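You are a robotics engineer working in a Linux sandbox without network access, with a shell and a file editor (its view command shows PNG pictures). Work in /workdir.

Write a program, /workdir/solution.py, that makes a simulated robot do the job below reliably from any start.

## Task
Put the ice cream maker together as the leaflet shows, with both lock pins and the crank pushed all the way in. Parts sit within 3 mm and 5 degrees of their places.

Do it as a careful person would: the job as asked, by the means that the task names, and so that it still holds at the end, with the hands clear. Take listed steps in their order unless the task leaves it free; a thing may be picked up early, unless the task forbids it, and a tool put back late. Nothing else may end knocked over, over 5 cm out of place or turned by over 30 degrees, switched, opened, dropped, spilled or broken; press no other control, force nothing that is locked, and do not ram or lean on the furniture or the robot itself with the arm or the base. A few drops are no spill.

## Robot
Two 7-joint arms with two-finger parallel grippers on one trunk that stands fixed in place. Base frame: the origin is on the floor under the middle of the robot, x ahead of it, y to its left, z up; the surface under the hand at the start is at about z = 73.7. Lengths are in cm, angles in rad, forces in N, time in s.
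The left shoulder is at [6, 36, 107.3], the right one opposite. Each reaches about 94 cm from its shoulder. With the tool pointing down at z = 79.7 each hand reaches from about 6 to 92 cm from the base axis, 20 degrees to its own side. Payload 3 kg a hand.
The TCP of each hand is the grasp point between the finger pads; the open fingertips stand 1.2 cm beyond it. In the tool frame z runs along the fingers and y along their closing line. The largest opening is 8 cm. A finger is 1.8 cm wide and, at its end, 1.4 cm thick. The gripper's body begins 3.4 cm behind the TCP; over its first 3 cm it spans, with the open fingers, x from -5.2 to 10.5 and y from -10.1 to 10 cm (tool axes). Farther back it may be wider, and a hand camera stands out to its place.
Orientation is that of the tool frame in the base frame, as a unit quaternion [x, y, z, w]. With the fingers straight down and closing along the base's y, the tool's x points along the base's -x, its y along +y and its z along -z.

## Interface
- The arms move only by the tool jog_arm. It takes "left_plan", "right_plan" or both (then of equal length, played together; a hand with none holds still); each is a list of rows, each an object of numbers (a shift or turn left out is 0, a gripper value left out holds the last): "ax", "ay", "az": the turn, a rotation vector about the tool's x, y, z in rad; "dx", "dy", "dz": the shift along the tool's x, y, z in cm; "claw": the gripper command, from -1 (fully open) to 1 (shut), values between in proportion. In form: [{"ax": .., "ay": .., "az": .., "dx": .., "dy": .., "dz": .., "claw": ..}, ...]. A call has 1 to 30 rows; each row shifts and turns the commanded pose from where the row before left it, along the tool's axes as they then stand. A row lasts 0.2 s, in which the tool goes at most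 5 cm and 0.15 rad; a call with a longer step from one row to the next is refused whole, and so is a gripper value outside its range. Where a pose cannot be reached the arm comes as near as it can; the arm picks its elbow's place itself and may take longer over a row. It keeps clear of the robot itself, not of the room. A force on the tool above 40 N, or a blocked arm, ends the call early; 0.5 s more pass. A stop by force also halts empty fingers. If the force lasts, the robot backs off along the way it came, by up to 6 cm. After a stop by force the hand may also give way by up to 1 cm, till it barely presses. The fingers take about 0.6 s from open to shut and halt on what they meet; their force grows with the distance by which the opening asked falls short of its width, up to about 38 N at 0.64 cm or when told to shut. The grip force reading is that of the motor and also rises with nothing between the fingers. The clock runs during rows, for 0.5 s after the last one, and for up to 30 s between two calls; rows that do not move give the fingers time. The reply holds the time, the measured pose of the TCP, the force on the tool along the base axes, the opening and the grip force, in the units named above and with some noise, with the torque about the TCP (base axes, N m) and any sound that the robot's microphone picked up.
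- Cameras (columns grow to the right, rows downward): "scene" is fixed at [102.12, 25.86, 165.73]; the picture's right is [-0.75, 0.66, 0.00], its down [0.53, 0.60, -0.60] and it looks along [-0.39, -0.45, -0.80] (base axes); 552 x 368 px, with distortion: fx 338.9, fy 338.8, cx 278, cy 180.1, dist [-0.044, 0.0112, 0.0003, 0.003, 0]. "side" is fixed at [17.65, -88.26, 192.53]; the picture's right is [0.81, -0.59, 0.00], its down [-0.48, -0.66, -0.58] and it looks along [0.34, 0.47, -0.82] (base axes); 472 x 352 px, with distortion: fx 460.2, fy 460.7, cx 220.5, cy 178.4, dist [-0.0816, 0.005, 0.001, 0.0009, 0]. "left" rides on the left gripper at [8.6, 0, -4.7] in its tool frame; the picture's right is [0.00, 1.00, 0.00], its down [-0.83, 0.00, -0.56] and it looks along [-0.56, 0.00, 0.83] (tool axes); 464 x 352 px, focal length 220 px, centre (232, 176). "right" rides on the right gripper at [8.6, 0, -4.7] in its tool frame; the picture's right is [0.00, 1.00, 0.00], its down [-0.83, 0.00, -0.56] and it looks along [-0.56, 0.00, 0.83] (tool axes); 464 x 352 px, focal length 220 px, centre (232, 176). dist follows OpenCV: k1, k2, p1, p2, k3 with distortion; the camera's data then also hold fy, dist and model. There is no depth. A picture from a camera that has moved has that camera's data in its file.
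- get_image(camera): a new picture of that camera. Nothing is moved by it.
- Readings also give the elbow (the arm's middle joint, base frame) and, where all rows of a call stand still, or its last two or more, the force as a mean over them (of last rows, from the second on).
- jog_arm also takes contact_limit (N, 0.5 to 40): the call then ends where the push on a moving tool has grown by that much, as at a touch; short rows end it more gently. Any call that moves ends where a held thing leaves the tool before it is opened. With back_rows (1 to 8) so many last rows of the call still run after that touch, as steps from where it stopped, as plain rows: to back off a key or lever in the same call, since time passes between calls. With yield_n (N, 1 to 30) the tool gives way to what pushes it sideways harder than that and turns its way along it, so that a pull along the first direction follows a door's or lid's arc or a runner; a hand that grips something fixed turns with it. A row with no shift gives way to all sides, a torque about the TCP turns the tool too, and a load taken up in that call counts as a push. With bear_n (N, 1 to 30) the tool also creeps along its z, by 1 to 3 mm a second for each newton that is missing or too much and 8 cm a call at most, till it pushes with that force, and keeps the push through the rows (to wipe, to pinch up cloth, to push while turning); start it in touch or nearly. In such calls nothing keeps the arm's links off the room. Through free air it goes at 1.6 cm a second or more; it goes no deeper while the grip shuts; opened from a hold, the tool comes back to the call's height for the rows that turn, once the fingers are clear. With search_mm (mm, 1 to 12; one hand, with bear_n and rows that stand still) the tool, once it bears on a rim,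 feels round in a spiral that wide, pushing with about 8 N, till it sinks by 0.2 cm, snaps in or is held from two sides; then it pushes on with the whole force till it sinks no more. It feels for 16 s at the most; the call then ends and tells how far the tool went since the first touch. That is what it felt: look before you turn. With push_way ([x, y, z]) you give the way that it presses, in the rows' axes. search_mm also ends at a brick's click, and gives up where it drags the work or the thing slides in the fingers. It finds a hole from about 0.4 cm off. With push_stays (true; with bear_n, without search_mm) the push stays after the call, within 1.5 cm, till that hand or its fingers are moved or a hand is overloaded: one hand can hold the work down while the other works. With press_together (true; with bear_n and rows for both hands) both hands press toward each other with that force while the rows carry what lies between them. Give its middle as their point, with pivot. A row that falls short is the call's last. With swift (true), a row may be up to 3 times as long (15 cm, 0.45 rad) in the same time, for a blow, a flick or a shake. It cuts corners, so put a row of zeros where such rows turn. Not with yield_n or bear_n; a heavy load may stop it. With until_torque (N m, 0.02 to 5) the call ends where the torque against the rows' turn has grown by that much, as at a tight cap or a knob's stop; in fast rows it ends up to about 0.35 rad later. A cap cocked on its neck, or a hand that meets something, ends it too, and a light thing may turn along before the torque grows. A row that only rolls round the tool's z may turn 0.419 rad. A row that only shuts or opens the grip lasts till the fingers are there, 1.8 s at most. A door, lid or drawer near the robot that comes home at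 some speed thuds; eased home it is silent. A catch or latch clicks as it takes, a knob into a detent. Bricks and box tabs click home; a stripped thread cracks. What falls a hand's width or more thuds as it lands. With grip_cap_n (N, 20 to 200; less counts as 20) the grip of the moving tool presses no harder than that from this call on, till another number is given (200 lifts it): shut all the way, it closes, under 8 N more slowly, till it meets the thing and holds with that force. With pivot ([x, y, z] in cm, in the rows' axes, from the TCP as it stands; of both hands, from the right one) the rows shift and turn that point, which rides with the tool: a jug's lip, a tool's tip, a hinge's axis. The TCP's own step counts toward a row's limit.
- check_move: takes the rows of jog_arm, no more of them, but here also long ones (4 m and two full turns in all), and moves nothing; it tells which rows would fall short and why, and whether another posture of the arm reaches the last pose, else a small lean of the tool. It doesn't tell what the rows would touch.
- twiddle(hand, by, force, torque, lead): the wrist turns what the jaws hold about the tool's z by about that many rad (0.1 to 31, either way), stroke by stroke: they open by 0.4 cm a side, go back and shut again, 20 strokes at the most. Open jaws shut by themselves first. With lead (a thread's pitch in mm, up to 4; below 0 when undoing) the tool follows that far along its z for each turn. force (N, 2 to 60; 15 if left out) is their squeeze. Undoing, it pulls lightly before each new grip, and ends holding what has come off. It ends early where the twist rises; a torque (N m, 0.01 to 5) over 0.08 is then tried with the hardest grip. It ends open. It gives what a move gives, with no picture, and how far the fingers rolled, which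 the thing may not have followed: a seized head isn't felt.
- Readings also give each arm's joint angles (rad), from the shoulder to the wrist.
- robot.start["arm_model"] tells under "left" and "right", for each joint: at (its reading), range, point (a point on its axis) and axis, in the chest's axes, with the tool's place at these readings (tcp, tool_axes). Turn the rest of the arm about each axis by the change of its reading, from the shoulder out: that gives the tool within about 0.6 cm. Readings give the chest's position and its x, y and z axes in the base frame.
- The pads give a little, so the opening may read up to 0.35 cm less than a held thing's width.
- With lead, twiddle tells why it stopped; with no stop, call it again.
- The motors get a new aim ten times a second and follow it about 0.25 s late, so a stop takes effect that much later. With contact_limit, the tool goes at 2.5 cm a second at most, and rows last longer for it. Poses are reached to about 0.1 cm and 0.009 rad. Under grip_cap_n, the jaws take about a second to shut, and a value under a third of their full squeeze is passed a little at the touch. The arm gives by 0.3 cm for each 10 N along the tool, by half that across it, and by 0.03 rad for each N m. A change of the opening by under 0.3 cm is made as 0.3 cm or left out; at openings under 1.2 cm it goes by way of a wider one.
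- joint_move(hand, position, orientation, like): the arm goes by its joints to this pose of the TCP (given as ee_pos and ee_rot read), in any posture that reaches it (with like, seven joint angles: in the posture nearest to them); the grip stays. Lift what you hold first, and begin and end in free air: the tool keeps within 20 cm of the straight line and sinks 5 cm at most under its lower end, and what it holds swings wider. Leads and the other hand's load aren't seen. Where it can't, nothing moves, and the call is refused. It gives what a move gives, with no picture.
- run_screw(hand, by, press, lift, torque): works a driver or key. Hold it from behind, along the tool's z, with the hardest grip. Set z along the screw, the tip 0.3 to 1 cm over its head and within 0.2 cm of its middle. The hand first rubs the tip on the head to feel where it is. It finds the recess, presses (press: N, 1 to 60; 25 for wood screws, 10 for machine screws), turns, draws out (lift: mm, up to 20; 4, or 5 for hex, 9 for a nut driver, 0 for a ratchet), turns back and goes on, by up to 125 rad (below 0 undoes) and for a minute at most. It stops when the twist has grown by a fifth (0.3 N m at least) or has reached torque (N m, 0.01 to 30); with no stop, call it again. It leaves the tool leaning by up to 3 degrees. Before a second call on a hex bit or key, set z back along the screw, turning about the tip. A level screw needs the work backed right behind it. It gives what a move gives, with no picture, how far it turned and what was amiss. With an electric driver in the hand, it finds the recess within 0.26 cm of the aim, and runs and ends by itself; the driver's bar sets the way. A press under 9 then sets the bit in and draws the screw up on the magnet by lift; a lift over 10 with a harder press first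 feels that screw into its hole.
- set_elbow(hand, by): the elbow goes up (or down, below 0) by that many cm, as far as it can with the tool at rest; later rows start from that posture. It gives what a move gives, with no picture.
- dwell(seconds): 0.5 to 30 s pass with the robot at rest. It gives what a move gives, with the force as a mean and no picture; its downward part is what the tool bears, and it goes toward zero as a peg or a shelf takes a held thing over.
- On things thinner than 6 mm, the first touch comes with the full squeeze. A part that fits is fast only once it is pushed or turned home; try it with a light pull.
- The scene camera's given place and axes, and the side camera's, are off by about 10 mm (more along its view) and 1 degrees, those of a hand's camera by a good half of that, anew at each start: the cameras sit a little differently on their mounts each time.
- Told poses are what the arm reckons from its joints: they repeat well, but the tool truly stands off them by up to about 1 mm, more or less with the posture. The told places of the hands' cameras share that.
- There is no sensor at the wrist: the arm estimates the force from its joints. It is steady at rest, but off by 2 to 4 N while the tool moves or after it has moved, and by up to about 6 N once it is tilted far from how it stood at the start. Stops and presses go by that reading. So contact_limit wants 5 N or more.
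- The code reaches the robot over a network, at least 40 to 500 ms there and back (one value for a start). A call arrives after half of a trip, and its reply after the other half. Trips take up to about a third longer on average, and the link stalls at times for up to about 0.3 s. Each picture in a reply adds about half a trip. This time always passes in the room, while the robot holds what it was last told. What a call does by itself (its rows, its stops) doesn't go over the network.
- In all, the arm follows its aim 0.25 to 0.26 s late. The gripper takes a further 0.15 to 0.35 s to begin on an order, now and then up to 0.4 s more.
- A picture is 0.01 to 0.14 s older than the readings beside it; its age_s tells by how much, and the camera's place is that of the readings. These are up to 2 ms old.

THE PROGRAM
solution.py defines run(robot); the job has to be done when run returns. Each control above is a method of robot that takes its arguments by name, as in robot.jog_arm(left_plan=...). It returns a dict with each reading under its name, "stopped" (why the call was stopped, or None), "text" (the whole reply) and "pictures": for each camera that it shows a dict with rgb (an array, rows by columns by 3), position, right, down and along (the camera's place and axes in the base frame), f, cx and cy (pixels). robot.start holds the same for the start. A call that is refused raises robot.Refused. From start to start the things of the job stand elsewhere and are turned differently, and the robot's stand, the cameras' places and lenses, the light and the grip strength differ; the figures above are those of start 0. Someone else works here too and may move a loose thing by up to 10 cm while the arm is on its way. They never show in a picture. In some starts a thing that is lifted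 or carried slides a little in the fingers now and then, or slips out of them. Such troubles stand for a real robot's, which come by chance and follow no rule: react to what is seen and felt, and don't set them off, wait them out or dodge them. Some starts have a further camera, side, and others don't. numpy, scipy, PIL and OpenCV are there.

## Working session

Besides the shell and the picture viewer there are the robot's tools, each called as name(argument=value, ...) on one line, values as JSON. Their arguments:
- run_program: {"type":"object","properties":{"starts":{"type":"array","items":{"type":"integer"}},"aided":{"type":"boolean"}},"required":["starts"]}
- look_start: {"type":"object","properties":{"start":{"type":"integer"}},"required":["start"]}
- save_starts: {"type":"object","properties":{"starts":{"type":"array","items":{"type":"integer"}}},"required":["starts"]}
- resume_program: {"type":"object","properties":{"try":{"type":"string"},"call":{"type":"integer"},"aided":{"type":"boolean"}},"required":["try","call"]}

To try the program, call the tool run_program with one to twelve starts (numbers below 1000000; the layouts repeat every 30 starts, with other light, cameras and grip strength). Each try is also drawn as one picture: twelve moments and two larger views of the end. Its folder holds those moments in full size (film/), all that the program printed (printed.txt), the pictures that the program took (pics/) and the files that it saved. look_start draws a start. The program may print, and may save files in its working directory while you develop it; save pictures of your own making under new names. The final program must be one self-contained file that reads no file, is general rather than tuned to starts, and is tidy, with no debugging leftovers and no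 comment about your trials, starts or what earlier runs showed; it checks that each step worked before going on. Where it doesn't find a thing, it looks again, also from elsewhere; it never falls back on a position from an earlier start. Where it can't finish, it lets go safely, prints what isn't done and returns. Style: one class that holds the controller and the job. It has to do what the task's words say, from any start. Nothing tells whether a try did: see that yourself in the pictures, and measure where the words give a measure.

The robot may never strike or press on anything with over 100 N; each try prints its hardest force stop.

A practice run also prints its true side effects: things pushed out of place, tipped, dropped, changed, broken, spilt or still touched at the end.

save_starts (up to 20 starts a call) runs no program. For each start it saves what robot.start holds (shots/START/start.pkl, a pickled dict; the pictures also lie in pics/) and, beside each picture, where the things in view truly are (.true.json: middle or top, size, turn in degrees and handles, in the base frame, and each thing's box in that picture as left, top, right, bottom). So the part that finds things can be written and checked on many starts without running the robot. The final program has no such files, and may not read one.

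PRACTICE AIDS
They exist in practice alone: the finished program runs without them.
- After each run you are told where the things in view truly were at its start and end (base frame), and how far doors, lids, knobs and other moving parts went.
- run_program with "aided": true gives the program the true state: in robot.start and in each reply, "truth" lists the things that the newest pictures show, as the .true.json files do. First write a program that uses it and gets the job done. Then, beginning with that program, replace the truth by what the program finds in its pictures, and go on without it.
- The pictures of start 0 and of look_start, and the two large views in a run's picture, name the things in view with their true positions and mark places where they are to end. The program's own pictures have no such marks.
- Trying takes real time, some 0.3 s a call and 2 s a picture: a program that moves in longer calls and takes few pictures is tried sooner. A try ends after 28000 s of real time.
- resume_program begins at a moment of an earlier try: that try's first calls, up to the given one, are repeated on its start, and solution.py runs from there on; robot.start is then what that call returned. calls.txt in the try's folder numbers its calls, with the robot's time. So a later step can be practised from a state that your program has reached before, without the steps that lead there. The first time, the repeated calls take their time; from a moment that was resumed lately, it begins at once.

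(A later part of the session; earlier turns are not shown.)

```bash
cd /workdir && cat dev/pinset.py && cat tmp/pv.py && cat dev/resume.py && cat dev/build.sh && cat dev/ed.py
```

```text
from lib import *
cf='/workdir/tmp/pinset.pkl'
if not os.path.exists(cf):
  cases=[]
  for f in sorted(glob.glob('/workdir/runs/03[4-9]*/dump.pkl')+glob.glob('/workdir/runs/04[0-6]*/dump.pkl')+glob.glob('/workdir/runs/065*/dump.pkl')):
    r=f.split('/')[3]; d=pickle.load(open(f,'rb')); seen={}
    L=open(f.replace('dump.pkl','log.txt')).read().split('\n')
    picks=[int(l[1:l.index(']')]) for l in L if ' grip pin' in l and 'None' not in l]
    probes=[int(l[1:l.index(']')]) for l in L if 'start_in>feel ' in l]
    last=None
    for ft in d['fits']:
        if ft['by']!='fit_from' or ft['kind']!='pin' or ft['n'] in seen: continue
        seen[ft['n']]=1; v=d['views'][ft['views'][0]]; p=max([p for p in picks if p<ft['n']],default=None)
        if p is None: continue
        if p!=last: cases.append((r,inv(v['tool'])@ft['pose'],[])); last=p
        v=dict(v,blind=v['blind'][:2*len(FINGER.triangles)],probed=any(p<q<ft['n'] for q in probes))
        cases[-1][2].append(v)
  pickle.dump(cases,open(cf,'wb'))
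cases=pickle.load(open(cf,'rb'))
def view_of(v):
    v=SimpleNamespace(**v); v.rgb=cv2.imdecode(v.rgb,1); v.smooth=smoothed(v.rgb); v.blind=v.blind.astype(float); return v
if __name__=='__main__':
    print(len(cases)); import collections
    print(collections.Counter((round(float(np.degrees(np.arcsin(h[2,1])))/5)*5,int(np.sign(h[0,1]))) for r,h,vs in cases))
    for r,h,vs in cases:
        D=[]
        for v in vs:
            v=SimpleNamespace(**v)
            if v.probed: continue
            e,t=versus('pin',v.tool@h,[v]); D.append((-e@v.tool[:3,:3])[[0,2]])
        D=np.array(D); D[norm(D,axis=1)>3]=np.nan
        if np.nanmax(np.r_[norm(D,axis=1),0])>0.22: print(r,vs[0]['name'],h[:3,3],D.tolist() and ' '.join(str(x) for x in D))
from pinset import *
ims=[]
want=[('040_start277','286'),('042_start310','303'),('065_start423','347'),('044_start363','323'),('043_start353','352'),('065_start420','314')]
for r,h,vs in cases:
    if (r,vs[0]['name']) in want:
        for v in vs[:4]:
            v=view_of(v); v.name=r[-3:]+' '+v.name; ims.append(overlay(v,[('pin',v.tool@h)],size=220,margin=22))
sheet(ims,4)
# resume.py run n [extra.py] : builds solution.py that goes on from the snapshot at call n
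import sys,glob,pickle,base64,zlib,os
d=pickle.load(open(glob.glob(f'/workdir/runs/{sys.argv[1]}*/dump.pkl')[0],'rb')); n=int(sys.argv[2])
assert n in d['snaps'],sorted(d['snaps'])
open('/workdir/tmp/resume.py','w').write(f'''
import base64, zlib
def begin(robot):
    job = Assembler.__new__(Assembler); vars(job).update(pickle.loads(zlib.decompress(base64.b64decode({base64.b64encode(zlib.compress(d['snaps'][n]))!r}))))
    job.robot = robot; STATE.n = {n}; vars(job).setdefault("drawn", []); vars(job).setdefault("cramped", None); vars(job).setdefault("missed_at", np.zeros(3)); vars(job).setdefault("ground", np.concatenate([job.cloud(t) for t in TRAY.values()])[:, :2])
    if job.held: job.held.mishaps = 0
    return job
def first(job): pass
def work(job):
    first(job); job.survey = lambda: None; install = job.install
    job.install = lambda name: None if name in job.done or name not in ONLY else install(name)
    job.run()
ONLY = list(STEPS)
''')
os.system('sh /workdir/dev/build.sh dev/hooks.py tmp/resume.py '+' '.join(sys.argv[3:]))
#!/bin/sh
cd /workdir; cat src/[0-9]_*.py "$@" > solution.py; python3 -c "import ast;ast.parse(open('solution.py').read())"; wc -l solution.py
import glob
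def rep(old,new,n=1):
    hits=[f for f in glob.glob('/workdir/src/*.py')+['/workdir/dev/hooks.py'] if old in open(f).read()]
    assert len(hits)==1,(len(hits),old)
    s=open(hits[0]).read(); assert s.count(old)==n,(s.count(old),old)
    open(hits[0],'w').write(s.replace(old,new))
def method(name,new):
    """replace a whole method of the class"""
    import re
    f='/workdir/src/5_job.py'; s=open(f).read()
    m=re.search(r'^    def %s\(.*?(?=^    def |^    # ---|^\ndef )'%name,s,re.S|re.M); assert m,name
    open(f,'w').write(s[:m.start()]+(new.strip('\n')+'\n\n' if new.strip() else '')+s[m.end():])
```

```bash
cd /workdir && sed -n 255,480p src/5_job.py
```

```text
            if best is not None:
                return hand, choices[best]
        return None

    def free_places(self):
        """Poses within reach in which the held part can lie on a tray or between the trays, clear of everything."""
        name, dice = self.held.name, np.random.default_rng(0)
        taken, racks = cKDTree(self.obstacles(name)), cKDTree(self.racks[:, :2])
        spots = dice.uniform(self.ground.min(0), self.ground.max(0), (2000, 2))
        spots = spots[(inside(self.ground, spots) > 5) & (norm(spots - self.poses["tub"][:2, 3], axis=1) > 12)]
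        on_tray = np.any([inside(self.cloud(tray), spots) > 0 for tray in TRAY.values()], axis=0)
        lies = np.array([rz(yaw) @ rest for yaw in range(0, 360, 20) for rest, _ in RESTS[kind_of(name)]])
        for spot in np.c_[spots, self.table + TRAY_FLOOR * on_tray]:
            poses = shift(*spot) @ rz(dice.uniform(0, 20)) @ lies
            for pose in poses[self.strain(self.held.hand, poses @ inv(self.held.pose)) < np.inf]:
                points = self.cloud(name, pose)[::3]
                if (racks.query(points[:, :2])[0].min() > 2.5 and taken.query(points)[0].min() > 1.5
                        and inside(self.ground, points).min() > 1):
                    yield pose

    # ------------------------------------------------------------ looking

    def picture(self, hand):
        picture = self.robot.get_image(camera=hand)["pictures"][hand]
        return make_view(picture, self.tool(hand), self.opening(hand), self.corrections[hand])

    def middle(self, name):
        return transform(self.poses[name], SHAPES[kind_of(name)].middle)

    def screens(self, *left_out):
        """The triangles of the parts that stand about and may hide others."""
        return [transform(pose, SHAPES[kind_of(name)].triangles) for name, pose in self.poses.items()
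                if name not in (*left_out, *TRAY.values(), self.held and self.held.name)]

    def look_at(self, hand, point, distance=26):
        """Two pictures of a point from the left and the right of the arm's line to it."""
        self.park(OTHER[hand])
        views, bearing = [], heading(point - self.shoulders[hand])
        for aside in (-25, 25):
            tools = [self.raised(hand, looking(point, bearing + aside, slant, distance * farther))
                     for slant, farther in ((25, 1), (35, 1), (42, 1.15), (48, 1.4), (55, 1.8))]
            self.travel(hand, tools[np.argmin(self.strain(hand, tools) + np.arange(5))])
            views.append(self.picture(hand))
        return views

    def refit(self, name, views, spread, starts=None, sure=False):
        """Fits a thing from its last pose or from given ones, and keeps the result if the views confirm it."""
        shape, screens = SHAPES[kind_of(name)], self.screens(name)
        if name == "tub":
            spread = (*spread[:3], 0, 0, spread[5])
            if "frame" in self.done:
                shape, screens = SHAPES["framed tub"], self.screens("tub", "frame")
        fits = []
        for start in [self.poses[name]] if starts is None else starts:
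            middle = transform(start, shape.middle)
            coarse = [shrunk(view, shape.grain * view.f / norm(view.pose[:3, 3] - middle)) for view in views]
            fits.append(fit(shape, start, coarse, shift(*middle), spread, screens, 7 if len(views) < 3 else 5))
        pose, share = max(fits, key=lambda result: result[1], default=(None, 0))
        confirmed = share > SURE[kind_of(name)] * (1 if sure else 0.8)
        if confirmed:
            self.place(name, pose)
        return confirmed

    def confirm(self, name, views, spread):
        """Refits a thing on the way to it. If it is missed again where it has since been found, the views are poor."""
        if not self.refit(name, views, spread) and norm(self.middle(name) - self.missed_at) > 0.7:
            self.missed_at = self.middle(name)
            raise RuntimeError(f"the {name} is no longer where it was")

    def place(self, name, pose):
        """Notes a thing's pose; the tub stands level, and what sits in it goes with it."""
        if name == "tub":
            pose = shift(*transform(pose, 12 * UP) - 12 * UP) @ rz(heading(pose[:, 0]))
            for part in self.riders():
                self.poses[part] = pose @ inv(self.poses["tub"]) @ self.poses[part]
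        self.poses[name] = pose

    def riders(self):
        return [name for name in STEPS if name in self.poses and self.seat_error(name)[1] < 1.5]

    def seat_guesses(self, name):
        """Poses that a part may have in its seat or on its way in."""
        job = STEPS[name]
        angles = {"dasher": range(0, 90, 15), "frame": HALVES, "crank": range(0, 360, 6)}.get(name, [0])
        return [self.poses["tub"] @ job.seat @ shift(*-job.way * short) @ turn(job.way * np.radians(angle))
                for short, angle in product(np.linspace(0, 0.85 * job.run, 6) if job.braces else [0], angles)]

    def seek(self, name, views, low=(35, -80), high=(105, 80), sure=False):
        """Searches a patch of the table for a thing; one that was seen before may have fallen over or into its seat."""
        kind = kind_of(name)
        floor = self.table + (0 if kind in ("tub", "tray") else 0.45)
        rivals = [other for other in self.poses if other != name and (kind_of(other) == "tray") == (kind == "tray")]
        taken = cKDTree(np.concatenate([np.zeros((1, 3)), *map(self.cloud, rivals)]))
        starts = [pose for rest, period in RESTS[kind][:None if name in self.poses else 1]
                  for pose in search(SHAPES[kind], shift(z=floor) @ rest, period, views, low, high, 6)
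                  if np.mean(taken.query(self.cloud(name, pose))[0] < 0.8) < 0.4
                  and not ("tub" in rivals and norm((pose - self.poses["tub"])[:2, 3]) < 7.5)]
        if name in STEPS and name in self.poses:
            starts += self.seat_guesses(name)
        return self.refit(name, views, (0.5, 0.5, 0.5, 4, 4, 5), starts, sure)

    def face_label(self, views, before):
        """Turns the tub's pose end for end if its label, or else its pose before, speaks for that."""
        tub = self.poses["tub"]
        evidence = sum(label_evidence(view, tub) - label_evidence(view, tub @ rz(180)) for view in views)
        if evidence + 2 * tub[:3, 0] @ before[:3, 0] < 0:
            self.place("tub", tub @ rz(180))

    def locate(self, name, hand):
        """Looks for a thing where it was, then around there, then all over the table."""
        before, spread = self.poses[name], (0.5, 0.5, 0.25, 3, 3, 4)
        views = self.look_at(hand, self.middle(name), 30 if name == "tub" else 25)
        if self.refit(name, views, spread, sure=True):
            return
        if not self.seek(name, views, self.middle(name)[:2] - 15, self.middle(name)[:2] + 15, sure=True):
            for eye, place in (("left", "tray 1"), ("left", "tub"), ("right", "tub"), ("right", "tray 2")):
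                views += self.look_at(eye, self.middle(place), 42)
            if not self.seek(name, views):
                raise RuntimeError(f"the {name} is nowhere to be seen")
        if name == "tub":
            self.face_label(views, before)
        if not self.refit(name, self.look_at(hand, self.middle(name)), spread, sure=name in self.riders()):
            raise RuntimeError(f"a closer look does not confirm the {name}")

    def survey(self):
        """Calibrates both hand cameras on a round of views, and finds the table and all things in them."""
        views, spots = [], []
        for hand, side in SIDE.items():
            self.park(OTHER[hand])
            self.set_fingers(hand, 8)
            own = []
            for x, y, yaw, slant, distance, roll in ((66, 48, 15, 25, 46, 0), (70, 26, 50, 40, 48, -10),
                                                     (68, 24, -10, 10, 41, 0), (68, 14, -45, 17, 43, 65),
                                                     (72, 14, -75, 42, 50, 10), (74, 14, -15, 52, 47, -15),
                                                     (74, 2, -20, 36, 48, 15)):
                self.travel(hand, looking((x, y * side, self.table), yaw * side, slant, distance, roll * side))
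                own.append(self.picture(hand))
            self.corrections[hand], seen = calibrate(own)
            for view in own:
                view.pose = view.told @ self.corrections[hand]
            views += own
            spots.extend(seen)
        spots, levels = np.array(spots), self.table + np.arange(-5, 5, 0.05)
        votes = sum(np.exp(-((spots[:, 2:] - levels - floor) / 0.2) ** 2).sum(0) for floor in (0, TRAY_FLOOR))
        self.table = levels[votes.argmax()]
        for name in ("tub", "tray 1", "tray 2", "can", "dasher", "cover", "gear", "frame", "crank", "pin 1", "pin 2"):
            if not self.seek(name, views, sure=True):
                for hand, side in SIDE.items():
                    views += self.look_at(hand, np.array([72, 32 * side, self.table]), 40)
                if not self.seek(name, views):
                    raise RuntimeError(f"the {name} is nowhere to be seen")
            self.table = self.poses["tub"][2, 3]
        self.face_label(views, 0 * SAME)
        if self.poses["tray 1"][1, 3] < self.poses["tray 2"][1, 3]:
            self.poses["tray 1"], self.poses["tray 2"] = self.poses["tray 2"], self.poses["tray 1"]
        self.ground = np.concatenate([self.cloud(tray) for tray in TRAY.values()])[:, :2]
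        self.racks = np.concatenate([self.cloud(name) for name in ("dasher", "pin 1", "pin 2", "crank")])
        spots = spots[abs(spots[:, 2] - self.table - 20) < 17]
        spots = spots[cKDTree(self.obstacles("tray 1", "tray 2")).query(spots)[0] > 6]
        spots = spots[cKDTree(spots).query(spots, [12])[0][:, 0] < 3]
        if len(spots) > 1:
            groups = fclusterdata(spots, 7, "distance")
            self.clutter = spots[groups == np.bincount(groups).argmax()]

    def see_held(self):
        """Measures how the held part sits in the fingers; gives the picture, with the part as a blind spot."""
        held, view = self.held, self.picture(self.held.hand)
        shape = SHAPES[kind_of(held.name)]

        def merit(result):
            return result[1] / (1 + 1.6 * norm(rotvec(inv(view.tool @ held.pose) @ result[0])))

        def best_fit(starts, factors=(1,)):
            fits = [(view.tool @ start, 0) for start in starts]
            for factor in factors:
                spread = np.multiply((0.2, 0.1, 0.25, 1.5, 3, 2), factor ** 0.7)
                least = 0.93 * max(share for _, share in fits) * (factor == 1)
                fits = [fit(shape, pose, [shrunk(view, factor)], view.tool, spread)
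                        for pose, share in fits if share >= least]
            return max(fits, key=merit)

        starts = [held.pose]
        if held.name == "crank":
            # Glare along the handle looks like its edge at another distance.
            ray = unit(held.pose[:3, 3] - MOUNT[:3, 3])
            starts = [shift(*k * ray) @ held.pose @ rx(a) for k, a in product((0, -0.5, 0.5), (0, -3, 3))]
        pose, share = rival = best_fit(starts)
        if shape.radius < 3.5:
            # A wide search for the tilt of a small part would go astray.
            rival = best_fit([shift(x, 0, z) @ held.pose for x, z in product((-0.3, 0, 0.3), (-0.2, 0.2, 0.5))])
        elif share < 0.85 * held.share or held.name == "frame":
            rolled = held.name == "frame" and abs(self.opening(held.hand) - held.gap) > 0.12
            turns = [*map(ry, range(-20, 21, 10)), *map(rx, (-24, -16, -8, 8, 16, 24) * rolled)]
            rival = best_fit([shift(z=z) @ turned @ held.pose for z, turned in product((-0.2, 0.4), turns)], (4, 2, 1))
        if rival[1] > 1.1 * share:
            pose, share = max((pose, share), rival, key=merit)
        held.pose, held.share, held.gap = inv(view.tool) @ pose, share, self.opening(held.hand)
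        view.blind = np.concatenate([view.blind, transform(pose, shape.triangles)])
        return view

    # ------------------------------------------------------------ the tub's place

    def station_costs(self, tubs):
        """What the steps still to do cost the arms with the tub at each of these poses."""
        def best(hand, tools):
            return self.strain(hand, tubs[:, None] @ np.array(tools)).min(1).clip(0, 50)

        # The right hand works before the label, which must therefore not face the left arm.
        facing = wrap(heading(tubs[:, :2, 1].T) - heading((tubs[:, :3, 3] - self.shoulders["left"]).T))
        handle = STEPS["crank"].seat @ shift(5, 0, -7.5)
        costs = [((58 - abs(facing)).clip(0) / 6) ** 2,
                 best("right", [handle @ rx(swing) @ pointing(180, 20) for swing in (0, 25)])]
        if self.cramped:
            costs.append(3 * (22 - cKDTree(self.cloud(self.cramped)[:, :2]).query(tubs[:, :2, 3])[0]).clip(0))
        for name, job in STEPS.items():
            if name not in self.done and job.braces:
                grip = pointing(90, 20) if name != "crank" else shift(y=-1.75) @ pointing(90, 20)
                costs += [best(job.hand, [shift(*-job.way * back) @ job.seat @ grip]) for back in (0, job.run + 1)]
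                costs.append(best(OTHER[job.hand], job.braces))
                if name in self.riders():
                    out = shift(*-job.way * (self.seat_error(name)[0] + 1))
                    costs.append(best(job.hand, out @ job.seat @ job.presses))
                else:
                    costs.append(3 * (21 - norm((tubs - self.poses[name])[:, :2, 3], axis=1)).clip(0))
            elif name not in self.done:
                costs.append(best(job.hand, [shift(z=28) @ pointing(a, p) for a, p in product((0, 180), (-15, 0, 15))]))
```

```bash
cd /workdir && sed -n 480,695p src/5_job.py
```

```text
                costs.append(best(job.hand, [shift(z=28) @ pointing(a, p) for a, p in product((0, 180), (-15, 0, 15))]))
        return np.transpose(costs)

    def choose_station(self):
        """A free place and a turn for the tub where both arms work best, with a free straight way to it."""
        here = self.poses["tub"][:2, 3]
        spots = here + np.array(list(product(np.arange(-30, 12, 1.5), np.arange(-21, 22, 1.5))))
        low = cKDTree(self.obstacles("tub", *self.done)[:, :2])
        way = np.min([low.query(here + k * (spots - here))[0] for k in np.linspace(0, 1, 12)], axis=0)
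        free = (inside(self.ground, spots) > 5.5) & (low.query(spots)[0] > 8.5)
        free &= way >= min(7.8, low.query(here)[0] - 0.1)
        for name in STEPS:
            if name not in self.done:
                free &= norm(spots - self.poses[name][:2, 3], axis=1) > 18
        tubs = np.array([shift(*spot, self.table) @ rz(yaw)
                         for spot, yaw in product([here, *spots[free]], range(-110, 31, 10))])
        return tubs[np.argmin(self.station_costs(tubs).sum(1) + 0.05 * norm(tubs[:, :2, 3] - here, axis=1))]

    def slide_tub(self, goal):
        """Slides and turns the tub toward a pose, as far as one hold goes; tells whether there was a hold."""
        def way(grip, part):
            tub = self.poses["tub"]
            angle = wrap(heading(goal[:, 0]) - heading(tub[:, 0])) * part
            return [shift(*k * (goal - tub)[:2, 3]) @ tub @ rz(k * angle) @ grip.pose for k in np.linspace(0, 1, 7)]

        riders, options = self.riders(), []
        own, others, bystanders = self.cloud("tub"), self.obstacles("tub"), self.obstacles("tub", *riders)
        holds = [] if "frame" in riders else GRIPS["tub"]
        if riders:
            holds = holds + GRIPS["pinned bracket" if "pin 2" in riders else "bracket"]
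        for hand, grip, part in product(SIDE, holds, (1, 0.5, 0)):
            tools = way(grip, part)
            cost = self.strain(hand, tools).max() + 20 * (1 - part) + grip.pose[2, 3]
            if cost < np.inf:
                cost += max(self.crowding(hand, tools[0], grip.opening, others, own),
                            *(self.crowding(hand, tool, grip.opening, bystanders) for tool in tools))
                options.append((cost, hand, grip, part))
        for cost, hand, grip, part in sorted(options, key=lambda option: option[0])[:12]:
            self.park(OTHER[hand])
            if cost < np.inf and self.reachable(hand, *way(grip, part)):
                break
        else:
            return False
        self.take_hold("tub", hand, grip)
        tools = way(grip, part)
        path = [pose for a, b in zip(tools, tools[1:]) for pose in self.line(hand, a, b, np.linspace(0.2, 1, 5))]
        try:
            self.play(hand, self.rows(hand, path))
        finally:
            self.place("tub", self.tool(hand) @ inv(grip.pose))
            self.set_fingers(hand, grip.opening)
        self.locate("tub", hand)
        return True

    def arrange_tub(self):
        """Brings the tub to where both hands reach all that is left to do."""
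        for _ in range(4):
            goal = self.choose_station()
            now, then = self.station_costs(np.array([self.poses["tub"], goal]))
            if now.max() < then.max() + (4 if self.done else 2) or not self.slide_tub(goal):
                return

    # ------------------------------------------------------------ handling parts

    def take_hold(self, name, hand, grip, stand_off=5):
        """Comes near, makes sure that the thing is still there, and shuts the fingers on it."""
        self.set_fingers(hand, grip.opening)
        self.travel(hand, self.raised(hand, self.poses[name] @ grip.pose @ shift(z=-stand_off)))
        for approach in (self.move, self.settle):
            self.confirm(name, [self.picture(hand)], (0.4, 0.4, 0.08, 0.5, 0.5, 3))
            tool = self.poses[name] @ grip.pose
            approach(hand, tool @ shift(z=-4))
        if self.creep(hand, tool):
            if norm((tool - self.tool(hand))[:3, 3]) > 0.5:
                tips = [(0, side * (grip.opening / 2 + 0.7), 1.2) for side in (1, -1)]
                self.clutter = np.concatenate([self.clutter, transform(self.tool(hand), tips)])
                raise RuntimeError(f"the fingers met something on the way to the {name}")
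            self.move(hand, self.tool(hand) @ shift(z=-0.15))
        self.set_fingers(hand, 0)
        excess = self.opening(hand) - grip.width
        if not -0.2 - 0.15 * grip.width < excess < 0.4 + 0.15 * grip.width:
            self.set_fingers(hand, grip.opening)
            raise RuntimeError(f"the fingers did not get the {name}")
        return SimpleNamespace(name=name, hand=hand, pose=inv(self.tool(hand)) @ self.poses[name], share=0.6,
                               width=self.opening(hand), gap=grip.width, mishaps=0,
                               fetched=grip.cost >= FETCH or excess > 0.35)

    def load_of(self, tray):
        return [name for name in STEPS if inside(self.cloud(tray), self.middle(name)) > 0]

    def draw_tray(self, hand):
        """Draws a hand's tray a little nearer by its rim."""
        tray = TRAY[hand]
        self.park(OTHER[hand])
        tools = [self.poses[tray] @ grip.pose for grip in GRIPS["tray"]]
        best = self.cheapest(hand, tools, self.grip_costs(tray, hand, self.poses[tray]))
        if best is None:
            return
        self.take_hold(tray, hand, GRIPS["tray"][best])
        self.drawn.append(tray)
        pull = shift(*4 * unit((self.shoulders[hand] - self.middle(tray))[:2]))
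        self.racks[inside(self.cloud(tray), self.racks) > 0] += pull[:3, 3]
        for name in (*self.load_of(tray), tray):
            self.poses[name] = pull @ self.poses[name]
        try:
            self.move(hand, pull @ self.tool(hand), pace=0.3)
        finally:
            self.set_fingers(hand, GRIPS["tray"][best].opening)

    def pick(self, name):
        """Lifts a part; where neither hand reaches it, its tray is drawn nearer."""
        choice = self.choose_grip(name)
        self.cramped = None if choice else name
        if not choice:
            for hand, tray in TRAY.items():
                if name in self.load_of(tray) and tray not in self.drawn:
                    self.draw_tray(hand)
            raise RuntimeError(f"no hand could get at the {name}")
        hand, grip = choice
        self.held = self.take_hold(name, hand, grip)
        self.move(hand, shift(z=3) @ self.tool(hand), pace=1)
        self.move(hand, self.raised(hand, self.tool(hand)), pace=3.5)
        self.see_held()

    def release(self, back=0 * UP):
        """Opens the fingers a little and draws them off the part."""
        held, self.held = self.held, None
        self.poses[held.name] = self.tool(held.hand) @ held.pose
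        self.set_fingers(held.hand, held.width + 1.0)
        self.move(held.hand, self.within_reach(held.hand, shift(*back) @ self.tool(held.hand) @ shift(z=-4)), pace=1.5)

    def set_down(self):
        """Puts the held part on the free spot from which it is best taken anew, or else back where it was."""
        name, hand, in_hand = self.held.name, self.held.hand, self.held.pose
        self.park(OTHER[hand])
        places = np.array([self.poses[name], *islice(self.free_places(), 1500 * (name != "dasher"))])
        tools = places @ inv(in_hand)
        costs = self.rate(hand, tools, self.held.width + 1, self.obstacles(name)) + 100 * (np.arange(len(places)) == 0)
        costs = np.min([self.retake_costs(name, taker, places, costs) for taker in SIDE], axis=0)
        best = self.cheapest(hand, tools, costs)
        if best is None:
            self.held.fetched = False
            raise RuntimeError(f"there is no place to put the {name} down")
        self.travel(hand, shift(z=5) @ tools[best])
        self.see_held()
        self.settle(hand, shift(z=5) @ places[best] @ inv(self.held.pose))
        self.feel(hand, -6.5 * UP, 7, 0.25)
        self.release()
        self.poses[name] = places[best]

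    def hand_over(self):
        """Lets the other hand take the held part by a grip that serves at the seat; tells whether there was one."""
        name, giver, taker = self.held.name, self.held.hand, OTHER[self.held.hand]
        spot = shift(*self.poses["tub"][:3, 3] + [0, 0, 36])
        offers = [spot @ rz(-SIDE[giver] * way) @ pointing(0, lean) @ rz(roll)
                  for way, lean, roll in product((45, 70, 95), (45, 65), range(0, 360, 45))]
        onward = self.seat_costs(name, taker)
        onward[onward >= FETCH] = np.inf
        takes = [self.grip_costs(name, taker, offer @ self.held.pose, transform(offer, HAND_CLOUD)) + onward
                 for offer in offers]
        self.park(taker)
        best = self.cheapest(giver, offers, self.strain(giver, offers) + np.min(takes, axis=1))
        if best is None:
            return False
        self.travel(giver, offers[best])
        self.see_held()
        origin, self.poses[name] = self.poses[name], self.tool(giver) @ self.held.pose
        try:
            held = self.take_hold(name, taker, GRIPS[kind_of(name)][takes[best].argmin()], 12)
            self.release()
        finally:
            self.poses[name] = origin
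        self.held = held
        self.park(giver)
        self.see_held()
        return True

    # ------------------------------------------------------------ fitting parts

    def aim(self, name, seat):
        """Measures the part and the tub in the same pictures, and lines the part up just short of its way in."""
        job, hand = STEPS[name], self.held.hand

        def ready(back):
            return self.poses["tub"] @ shift(*-job.way * (job.run + back)) @ seat @ inv(self.held.pose)

        views = []
        for aside in (-4, 4):
            tool = shift(z=4) @ ready(1.5) @ shift(y=aside)
            tools = [shift(*nearer * unit((self.shoulders[hand] - tool[:3, 3])[:2])) @ tool for nearer in (0, 3, 6)]
            tool = tools[np.argmin(self.strain(hand, tools) + [0, 3, 6])]
            (self.move if views else self.travel)(hand, tool)
            views.append(self.see_held())
        self.confirm("tub", views, (0.4, 0.4, 0.1, 0.2, 0.2, 3))
        self.move(hand, ready(0.8), pace=2)
        self.see_held()
        self.settle(hand, ready(0.5))

    def way_in(self, name):
        return self.poses["tub"][:3, :3] @ STEPS[name].way

    def short_by(self, name):
        """How far the held part still has to go to its seat."""
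        job = STEPS[name]
        return (job.seat - inv(self.poses["tub"]) @ self.tool(self.held.hand) @ self.held.pose)[:3, 3] @ job.way

    def lower_in(self, name, seat):
        """Lowers the held part till it rests on its seat, and lets go."""
        hand = self.held.hand
        self.aim(name, seat)
        if self.short_by(name) < 6 or not self.feel(hand, -UP * (self.short_by(name) - 2.5), 8, 0.5):
            self.settle(hand, self.poses["tub"] @ shift(z=self.short_by(name)) @ seat @ inv(self.held.pose))
            if not self.feel(hand, -UP * (self.short_by(name) + 0.8), 9, 0.2):
                raise RuntimeError(f"the {name} meets no seat")
        if self.short_by(name) > 0.3:
            self.feel_round(hand)
```

```bash
cd /workdir && cat src/1_geometry.py src/2_shapes.py src/4_parts.py
```

```text
"""Puts the hand-cranked ice cream maker together with two arms and their hand cameras.

The hand cameras are calibrated first, and every thing is found by fitting the edges of its model to their pictures.
The tub is slid to where both arms reach it. Then can, dasher, cover, gear and frame are lowered in, and both pins and
the crank are pushed to their stops while the other hand backs the tub. Each step is inspected, and repeated if need be.

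Lengths are in cm, angles in degrees unless they are rotation vectors, and poses are 4 x 4 matrices.
"""
from contextlib import suppress
from itertools import combinations, islice, product
from types import SimpleNamespace

import cv2
import numpy as np
from numpy.linalg import inv, norm
from scipy.cluster.hierarchy import fclusterdata
from scipy.ndimage import gaussian_filter1d, maximum_filter
from scipy.optimize import least_squares
from scipy.spatial import ConvexHull, cKDTree
from scipy.spatial.transform import Rotation


# ---------------------------------------------------------------- poses

def shift(x=0.0, y=0.0, z=0.0):
    pose = np.eye(4)
    pose[:3, 3] = x, y, z
    return pose


def turn(vector):
    pose = np.eye(4)
    pose[:3, :3] = cv2.Rodrigues(np.array(vector, float))[0]
    return pose


def rx(angle):
    return turn([np.radians(angle), 0, 0])


def ry(angle):
    return turn([0, np.radians(angle), 0])


def rz(angle):
    return turn([0, 0, np.radians(angle)])


def rotvec(pose):
    return Rotation.from_matrix(pose[:3, :3]).as_rotvec()


def transform(pose, points):
    return np.asarray(points) @ pose[:3, :3].T + pose[:3, 3]


def unit(vectors):
    return vectors / np.maximum(norm(vectors, axis=-1, keepdims=True), 1e-9)


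def wrap(angle):
    return (angle + 180) % 360 - 180


def heading(vector):
    return np.degrees(np.arctan2(vector[1], vector[0]))


def between(a, b):
    return np.degrees(np.arctan2(norm(np.cross(a, b)), np.dot(a, b)))


def inside(cloud, spots):
    """Seen from above, how far each spot lies inside a band stretched round a cloud of points."""
    sides = ConvexHull(cloud[:, :2]).equations
    return -(spots[..., :2] @ sides[:, :2].T + sides[:, 2]).max(-1)


def ramp(value, zero, one):
    return np.clip((value - zero) / (one - zero), 0, 1)


SAME = np.eye(4)
DOWN = ry(180)
UP = np.array([0.0, 0.0, 1.0])


# ---------------------------------------------------------------- shapes of the things

PLAIN, GREEN, RED, PALE, BRASS, STEEL, FOREIGN = range(7)
TRAY_FLOOR = 0.6


def solid(outline, profile, colour, pose=SAME):
    """A body made of an outline, scaled and lifted by each (scale, z) of a closed profile."""
    rings = [[(x * scale, y * scale, z) for x, y in outline] for scale, z in profile]
    return transform(pose, rings), colour


def arc(radius, angles):
    return [(radius * np.cos(a), radius * np.sin(a)) for a in np.radians(angles)]


def lathe(profile, colour, pose=SAME, sides=24):
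    return solid(arc(1 + (np.pi / sides) ** 2 / 6, np.arange(sides) * 360 / sides), profile, colour, pose)


def rod(radius, start, end, colour, pose=SAME, bevels=(0.0, 0.0)):
    profile = [(0, start), (radius - bevels[0], start), (radius, start + bevels[0]),
               (radius, end - bevels[1]), (radius - bevels[1], end), (0, end)]
    return lathe(list(dict.fromkeys(profile)), colour, pose, 16)


def prism(outline, start, end, colour, pose=SAME):
    middle = np.mean(outline, axis=0)
    return solid(outline - middle, [(0, start), (1, start), (1, end), (0, end)], colour, pose @ shift(*middle))


def box(xs, ys, zs, colour, pose=SAME):
    return prism([(xs[0], ys[0]), (xs[1], ys[0]), (xs[1], ys[1]), (xs[0], ys[1])], *zs, colour, pose)


def shape_of(solids, spacing, grain=0.0):
    """Triangles of the solids, and marks along every edge that may show as a crease or an outline.

    grain is the size of the details that the solids leave out.
    """
    triangles, colours, marks = [], [], []
    for a, colour in solids:
        b, d = np.roll(a, -1, 1), np.roll(a, -1, 0)
        c = np.roll(b, -1, 0)
        faces = np.stack([np.stack([a, b, c], 2), np.stack([a, c, d], 2)]).reshape(-1, 3, 3)
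        faces = faces[norm(np.cross(faces[:, 1] - faces[:, 0], faces[:, 2] - faces[:, 0]), axis=1) > 1e-6]
        triangles.extend(faces)
        colours.extend([colour] * len(faces))
        normal = unit(np.cross(c - a, d - b))
        for end, other in ((b, np.roll(normal, 1, 0)), (d, np.roll(normal, 1, 1))):
            for p, q, one, two in zip(*(array.reshape(-1, 3) for array in (a, end, normal, other))):
                length = norm(q - p)
                if length > 0.01 and norm(np.cross(one, two)) > 0.02:
                    count = int(np.ceil(length / spacing))
                    marks.extend([*(p + (q - p) * (k + 0.5) / count), *(q - p) / length, *one, *two, length / count]
                                 for k in range(count))
    marks, triangles = np.array(marks), np.array(triangles)
    normals = marks[:, 6:12].reshape(-1, 2, 3)
    middle = (triangles.min((0, 1)) + triangles.max((0, 1))) / 2
    return SimpleNamespace(
        triangles=triangles, colours=np.array(colours), points=marks[:, :3], tangents=marks[:, 3:6],
        normals=normals, lengths=marks[:, 12], crease=normals.prod(1).sum(1) < 0.8, middle=middle,
        radius=norm(triangles - middle, axis=2).max(), grain=grain,
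        cloud=marks[np.unique(np.round(marks[:, :3] / 0.6), axis=0, return_index=True)[1], :3])


def tray_solids():
    profile = [(0, 0), (1, 0), (1, 1.45), (0.96, 1.45), (0.96, TRAY_FLOOR), (0, TRAY_FLOOR)]
    return [solid([(13.25, 15), (-13.25, 15), (-13.25, -15), (13.25, -15)], profile, PLAIN)]


def tub_solids():
    """Origin under the middle, the label and the pin holes toward -y, the crank's side toward +x."""
    solids = [lathe([(0, 0), (6.8, 0), (7.78, 12.5), (7.15, 12.9), (6.2, 1.2), (0, 1.2)], PLAIN, sides=36),
              lathe([(7.3, 9.5), (7.6, 9.5), (7.66, 10.3), (7.3, 10.3)], PLAIN, sides=36)]
    for end in (1, -1):
        solids.append(rod(0.48, 1.5, 1.74, GREEN, shift(8.1 * end, 0, 14.0) @ rx(90)))
        solids += [box(sorted(np.multiply(xs, end)), ys, zs, GREEN) for xs, ys, zs in (
            ((6.92, 9.3), (0.77, 2.03), (12.8, 15.16)), ((6.92, 9.3), (-1.73, -0.77), (12.8, 15.16)),
            ((9.4, 9.78), (-1.73, 2.03), (12.8, 15.16)), ((7.65, 9.78), (-1.73, 2.03), (12.55, 12.8)),
            ((7.72, 8.05), (-0.95, 0.95), (9.6, 12.5)))]
    return solids


def dasher_solids():
    """Origin at the foot; the slots of the paddles are drawn as plain patches."""
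    solids = [rod(0.41, 0, 14.2, STEEL, bevels=(0.22, 0.22))]
    for side in map(rz, (0, 90, 180, 270)):
        solids.append(prism([(0, 2.3), (2.9, 2.3), (3.5, 2.9), (3.5, 9.2), (0, 9.2)], -0.15, 0.15, PALE, side @ rx(90)))
        solids += [box((1.1, 2.7), (-0.16, 0.16), (z - 0.52, z + 0.52), PLAIN, side) for z in (3.85, 5.75, 7.65)]
    return solids


def frame_solids():
    """Origin between the feet, the tube toward +x; the pin holes are drawn as plain patches."""
    dome = [(0, 2.4), (1.97, 2.4), (1.97, 3.35), (2.08, 3.35), (2.08, 5.1), (1.9, 5.4), (1.3, 5.7), (0, 5.8)]
    return [box((-9.27, 9.27), (-0.7, 0.7), (2.43, 3.41), GREEN),
            *(box((6.9, 9.27), (-0.7, 0.7), (0, 2.43), GREEN, rz(end)) for end in (0, 180)),
            *(rod(0.33, -0.71, 0.71, PLAIN, shift(x, 0, 1.22) @ rx(90)) for x in (-8.12, 8.12)),
            lathe(dome, GREEN),
            lathe([(0.7, 0), (1, 0), (1, 8.23), (0.7, 8.23)], GREEN, shift(z=4.4) @ ry(90))]


def crank_solids():
    """Origin where the shaft, which points toward -x, meets the arm, which hangs toward -z."""
    section = [(0.12, -0.75), (0.52, -0.75), (0.64, -0.6), (0.64, 0.6), (0.52, 0.75), (0.12, 0.75), (0, 0.6), (0, -0.6)]
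    return [rod(0.5, -8.95, 0.3, STEEL, ry(90), (0.2, 0)), prism(section, -8.22, 0.72, GREEN),
            rod(1.0, 0.75, 6.1, RED, shift(z=-7.5) @ ry(90), (0.28, 0.32))]


SHAPES = {
    "tray": shape_of(tray_solids(), 0.8),
    "tub": shape_of(tub_solids(), 0.3),
    "framed tub": shape_of(tub_solids() + [(rings + 12.8 * UP, colour) for rings, colour in frame_solids()], 0.35),
    "can": shape_of([lathe([(0, 0), (3.97, 0), (4, 10.8), (3.7, 10.8), (3.7, 0.4), (0, 0.4)], PALE, sides=36)], 0.4),
    "dasher": shape_of(dasher_solids(), 0.4),
    "cover": shape_of([lathe([(0.47, 0), (4.44, 0), (4.44, 1.02), (4.28, 1.2), (1.2, 1.2), (1.2, 2.5), (0.47, 2.5)],
                             PALE, sides=36)], 0.3),
    "gear": shape_of([lathe([(0.47, 0), (1.9, 0), (1.9, 1.2), (0.6, 1.2), (0.47, 1.05)], BRASS, sides=36)], 0.25, 0.2),
    "frame": shape_of(frame_solids(), 0.35),
    "pin": shape_of([rod(0.8, -1.6, 0, RED, rx(-90), (0.19, 0)), rod(0.3, -0.3, 3.2, STEEL, rx(-90), (0, 0.22))], 0.15),
    "crank": shape_of(crank_solids(), 0.3),
}
PADS = shape_of([box((-0.87, 0.87), (4, 4.85), (-0.5, 1.06), PLAIN, rz(side)) for side in (0, 180)], 0.15)
FINGER = shape_of([box((-0.95, 0.95), (0, 1.5), (-0.65, 1.1), PLAIN),
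                   prism([(0.8, -0.5), (1.8, -3.4), (3.3, -3.4), (1.7, -0.5)], -1.1, 1.1, PLAIN, ry(90) @ rz(90))], 1.0)


# ---------------------------------------------------------------- the hand, and how each part is taken and fitted

SIDE = {"left": 1, "right": -1}
OTHER = {"left": "right", "right": "left"}
TRAY = {"left": "tray 1", "right": "tray 2"}
# The hand behind the fingers, as boxes in the tool frame: body, plug, camera, its strut, wrist.
HAND_BOXES = np.array([[(-2.3, 2.3), (-10.2, 10.2), (-11, -3.4)], [(-5.2, 0), (-1.6, 1.6), (-7.8, -4.3)],
                       [(7, 10.5), (-1.7, 1.7), (-8, -4.4)], [(0, 8), (-1.2, 1.2), (-10, -6.5)],
                       [(-5, 5), (-10, 5), (-24, -11)]])
HAND_CORNERS = np.array([corner for sides in HAND_BOXES for corner in product(*sides)])
HAND_CLOUD = np.array([point for sides in HAND_BOXES
                       for point in product(*(np.linspace(a, b, int((b - a) / 2) + 2) for a, b in sides))])
FINGER_BOX = np.array([[(-0.95, 0.95), (0, 1.45), (-3.4, 1.2)]])
FINGER_FLARE = 0.58
FREE_HEIGHT = 21.5
ARM_LENGTH = 71.85
# By how many cm a newton two arms give that press against each other.
GIVE = 0.06


def box_distance(boxes, points):
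    outside = np.maximum(boxes[:, None, :, 0] - points, points - boxes[:, None, :, 1])
    return norm(outside.clip(0), axis=2).min(initial=99)


def pointing(yaw=0, pitch=0):
    """The tool down with its camera looking along yaw, then swung by pitch to point that way too."""
    return rz(yaw) @ ry(-pitch) @ DOWN


def tip_drop(pitch):
    """How far the lowest edge of pitched fingertips lies under the TCP."""
    return 1.2 * np.cos(np.radians(pitch)) + 0.9 * abs(np.sin(np.radians(pitch)))


def looking(point, yaw, slant, distance, roll=0):
    """The tool pose from which the hand's camera looks at a point."""
    return shift(*point) @ rz(yaw) @ ry(180 - slant) @ rz(90 + roll) @ shift(z=-distance) @ inv(MOUNT)


def touching(point, yaw, pitches, swings=(0,)):
    """Tool poses whose shut fingertips meet an upright face at a point, coming along yaw."""
    return [shift(*point) @ rz(yaw) @ rx(swing) @ pointing(0, pitch) @ shift(0.9, 0, -1.2) @ rz(flip)
            for pitch, swing, flip in product(pitches, swings, (0, 180))]


def grips(poses, width, opening, cost=0.0):
    """Tool poses in a part's frame, each also with the hand turned round."""
    return [SimpleNamespace(pose=pose @ rz(flip), width=width, opening=opening, cost=cost)
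            for pose, flip in product(poses, HALVES)]


def across_frame(x, z, aside, depth, leans, pitches=(0,)):
    """Tool poses that lean to either side round a line along the frame, the tips depth past it."""
    return [shift(x, 0, z) @ rx(side * lean) @ shift(0, -side * aside, tip_drop(pitch) - depth) @ pointing(0, pitch)
            for side, lean, pitch in product((1, -1), leans, pitches)]


def over_crank(along, down, depth, yaw):
    """Tool poses on a crank that lies on either side, along its shaft and down its arm, the tips depth under it."""
    return [rx(90 * side) @ shift(along, -down * side, tip_drop(pitch) - depth) @ pointing(yaw, pitch)
            for side, pitch in product((1, -1), PITCHES)]


# A grip that costs this much only serves to fetch a part, which is then taken anew.
FETCH = 25
ROUND = range(0, 360, 30)
HALVES = (0, 180)
PITCHES = (0, -10, 10, -20, 20, -30, 30, -40, 40)
GRIPS = {
    "tray": grips([rz(a) @ shift(x, 13 if a % 180 else 14.7, 2) @ DOWN
                   for a, x in product(ROUND[::3], (0, -6, 6))], 0.6, 2.6),
    "tub": grips([rz(a) @ shift(0, 7.25, z) @ DOWN for a, z in product(range(0, 360, 15), (11.6, 12.9))
                  if abs(a % 180 - 90) > 25], 1.0, 3.2),
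    "bracket": grips([shift(-8.9, 0.15, 14) @ pointing(0, p) for p in (0, 20, 40)], 3.7, 6),
    "pinned bracket": grips([shift(-8.7, -0.66, 14) @ pointing(0, p) for p in (0, 20, 40)], 5.3, 7.5),
    "can": grips([rz(a) @ shift(0, 3.85, 10.1) @ pointing(0, p) for a, p in product(ROUND, PITCHES)], 0.38, 2)
    + grips([rz(a) @ shift(0, 3.85, 10.4) @ pointing(0, p)
             for a, p in product(HALVES, (-62, -50, 50, 62))], 0.38, 2, FETCH),
    "dasher": grips([shift(z=13) @ pointing(a, p) for a, p in product((0, 45, 90, 135), PITCHES)], 0.8, 4)
    + grips([shift(z=1.1) @ pointing(a, p) for a, p in product((45, 135, 225, 315), (90, 105, 120))], 0.8, 3, FETCH),
    "cover": grips([shift(z=1.42 + tip_drop(p)) @ pointing(a, p) for a, p in product(ROUND[:6], PITCHES)], 2.3, 5),
    "gear": grips([shift(z=0.2 + tip_drop(p)) @ pointing(a, p) for a, p in product(ROUND[:6], PITCHES)], 4.0, 6.5),
    "frame": grips([shift(z=3.4) @ pointing(a, p) for a, p in product((0, -20, 20, -32, 32), PITCHES)], 4.1, 6.5)
    + grips([shift(-5.2, 0, 2.9) @ pointing(0, p) for p in PITCHES], 1.4, 4, 7)
    + grips(across_frame(3.6, 4.4, 0.1, 0.85, (25, 30, 35, 37, 38)), 2.2, 4.4, FETCH)
    + grips(across_frame(6, 4.4, 0.1, 0.85, (15, 30)), 2.2, 4.4, FETCH)
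    + grips(across_frame(-5.2, 2.9, 0, 0.7, (90,), PITCHES[:7]), 1.0, 2.6, FETCH)
    + grips(across_frame(5.2, 4.4, 0.55, 1.2, (70, 80, 90), PITCHES[:7]), 3.1, 4.4, FETCH),
    "pin": grips([shift(0, -1.5, tip_drop(p) - 0.72) @ pointing(90, p) for p in (0, 10, 15, 20, 25, 30, 40)], 1.5, 3.2)
    + grips([shift(0, y, tip_drop(p) - 0.6) @ pointing(90, p)
             for y, p in product((-1.4, -0.8, -0.2), PITCHES)], 1.5, 2.4, FETCH)
    + grips([shift(0, 0.8, tip_drop(p) - 0.6) @ pointing(0, p) for p in PITCHES], 4.7, 6, FETCH + 2),
    "crank": grips(over_crank(0.32, 1.75, 0.85, 90), 0.72, 2.2) + grips(over_crank(3.3, 7.5, 0.75, 0), 1.95, 3.8, FETCH)
    + grips(over_crank(-3, 0, 0.45, 0) + over_crank(-6, 0, 0.4, 0), 0.95, 2.6, FETCH + 1),
}
# The share of a thing's edges that pictures must confirm for it to be found beyond doubt.
SURE = {"tray": 0.36, "tub": 0.3, "can": 0.45, "dasher": 0.36, "cover": 0.45,
        "gear": 0.29, "frame": 0.34, "pin": 0.3, "crank": 0.36}
# How a thing may lie on a level top, the usual way first, each with the turn after which it looks the same (0: any).
RESTS = {
    "tray": [(SAME, 180)],
    "tub": [(SAME, 180)],
    "can": [(SAME, 0), (shift(z=4) @ ry(90), 360)],
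    "dasher": [(SAME, 90), (shift(z=2.58) @ ry(90) @ rz(45), 360)],
    "cover": [(SAME, 0)],
    "gear": [(SAME, 0)],
    "frame": [(shift(z=z) @ rx(tilt), 360) for z, tilt in ((0, 0), (0.66, 70), (2.08, 90), (0.66, -70), (2.08, -90))],
    "pin": [(shift(z=0.8), 360)],
    "crank": [(shift(z=1) @ rx(side), 360) for side in (-90, 90)],
}


def step(hand, seat, turns, way, run, force=0, braces=None, presses=None):
    """A step of the leaflet: the seat in the tub's frame, the turns that the part may have there, the way it goes
    in and the length over which it is guided. A push fit also has the force with which its hole is tried, the places
    where the other hand backs the tub, and those where fingertips can press it."""
    return SimpleNamespace(hand=hand, seat=seat, turns=turns, way=np.array(way, float), run=run,
                           force=force, braces=braces, presses=presses)


STEPS = {
    "can": step("left", shift(z=1.2), ROUND, -UP, 11.7),
    "dasher": step("left", shift(z=1.6), (0, 90, 180, 270), -UP, 10.4),
    "cover": step("left", shift(z=11.2), ROUND, -UP, 4.6),
    "gear": step("left", shift(z=13.7), ROUND, -UP, 2.1),
    "frame": step("right", shift(z=12.8), HALVES, -UP, 2.4),
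    "pin 1": step("right", shift(8.07, -1.75, 14.0), range(0, 360, 15), (0, 1, 0), 3.2, 22,
                  touching((8.1, 2.1, 14.4), -90, (35, 45, 55), (0, 8, 15)), touching((0, -1.6, 0), 90, (35, 45))),
    "pin 2": step("right", shift(-8.07, -1.75, 14.0), range(0, 360, 15), (0, 1, 0), 3.2, 22,
                  touching((-8.1, 2.1, 14.4), -90, (35, 45, 55), (0, 15, 30)), touching((0, -1.6, 0), 90, (35, 45))),
    "crank": step("right", shift(10.9, 0, 17.2), (60, 75, 90, 270, 285, 300), (-1, 0, 0), 6.3, 19,
                  touching((-9.85, 0, 14.5), 0, (25, 40), (-20, 0, 20)),
                  touching((0.64, 0, 0), 180, (18, 30), (-20, 0, 20))),
}
# Tool poses, about the root of the crank's handle, that hold it midway through a stroke.
HANDLE_HOLDS = [shift(x=5) @ rx(swing) @ pointing(180, pitch) @ shift(z=-0.3)
                for pitch, swing in product((12, 20), (-12, 0, 12, 25, 37, 50))]


def kind_of(name):
    return name.split()[0]
```

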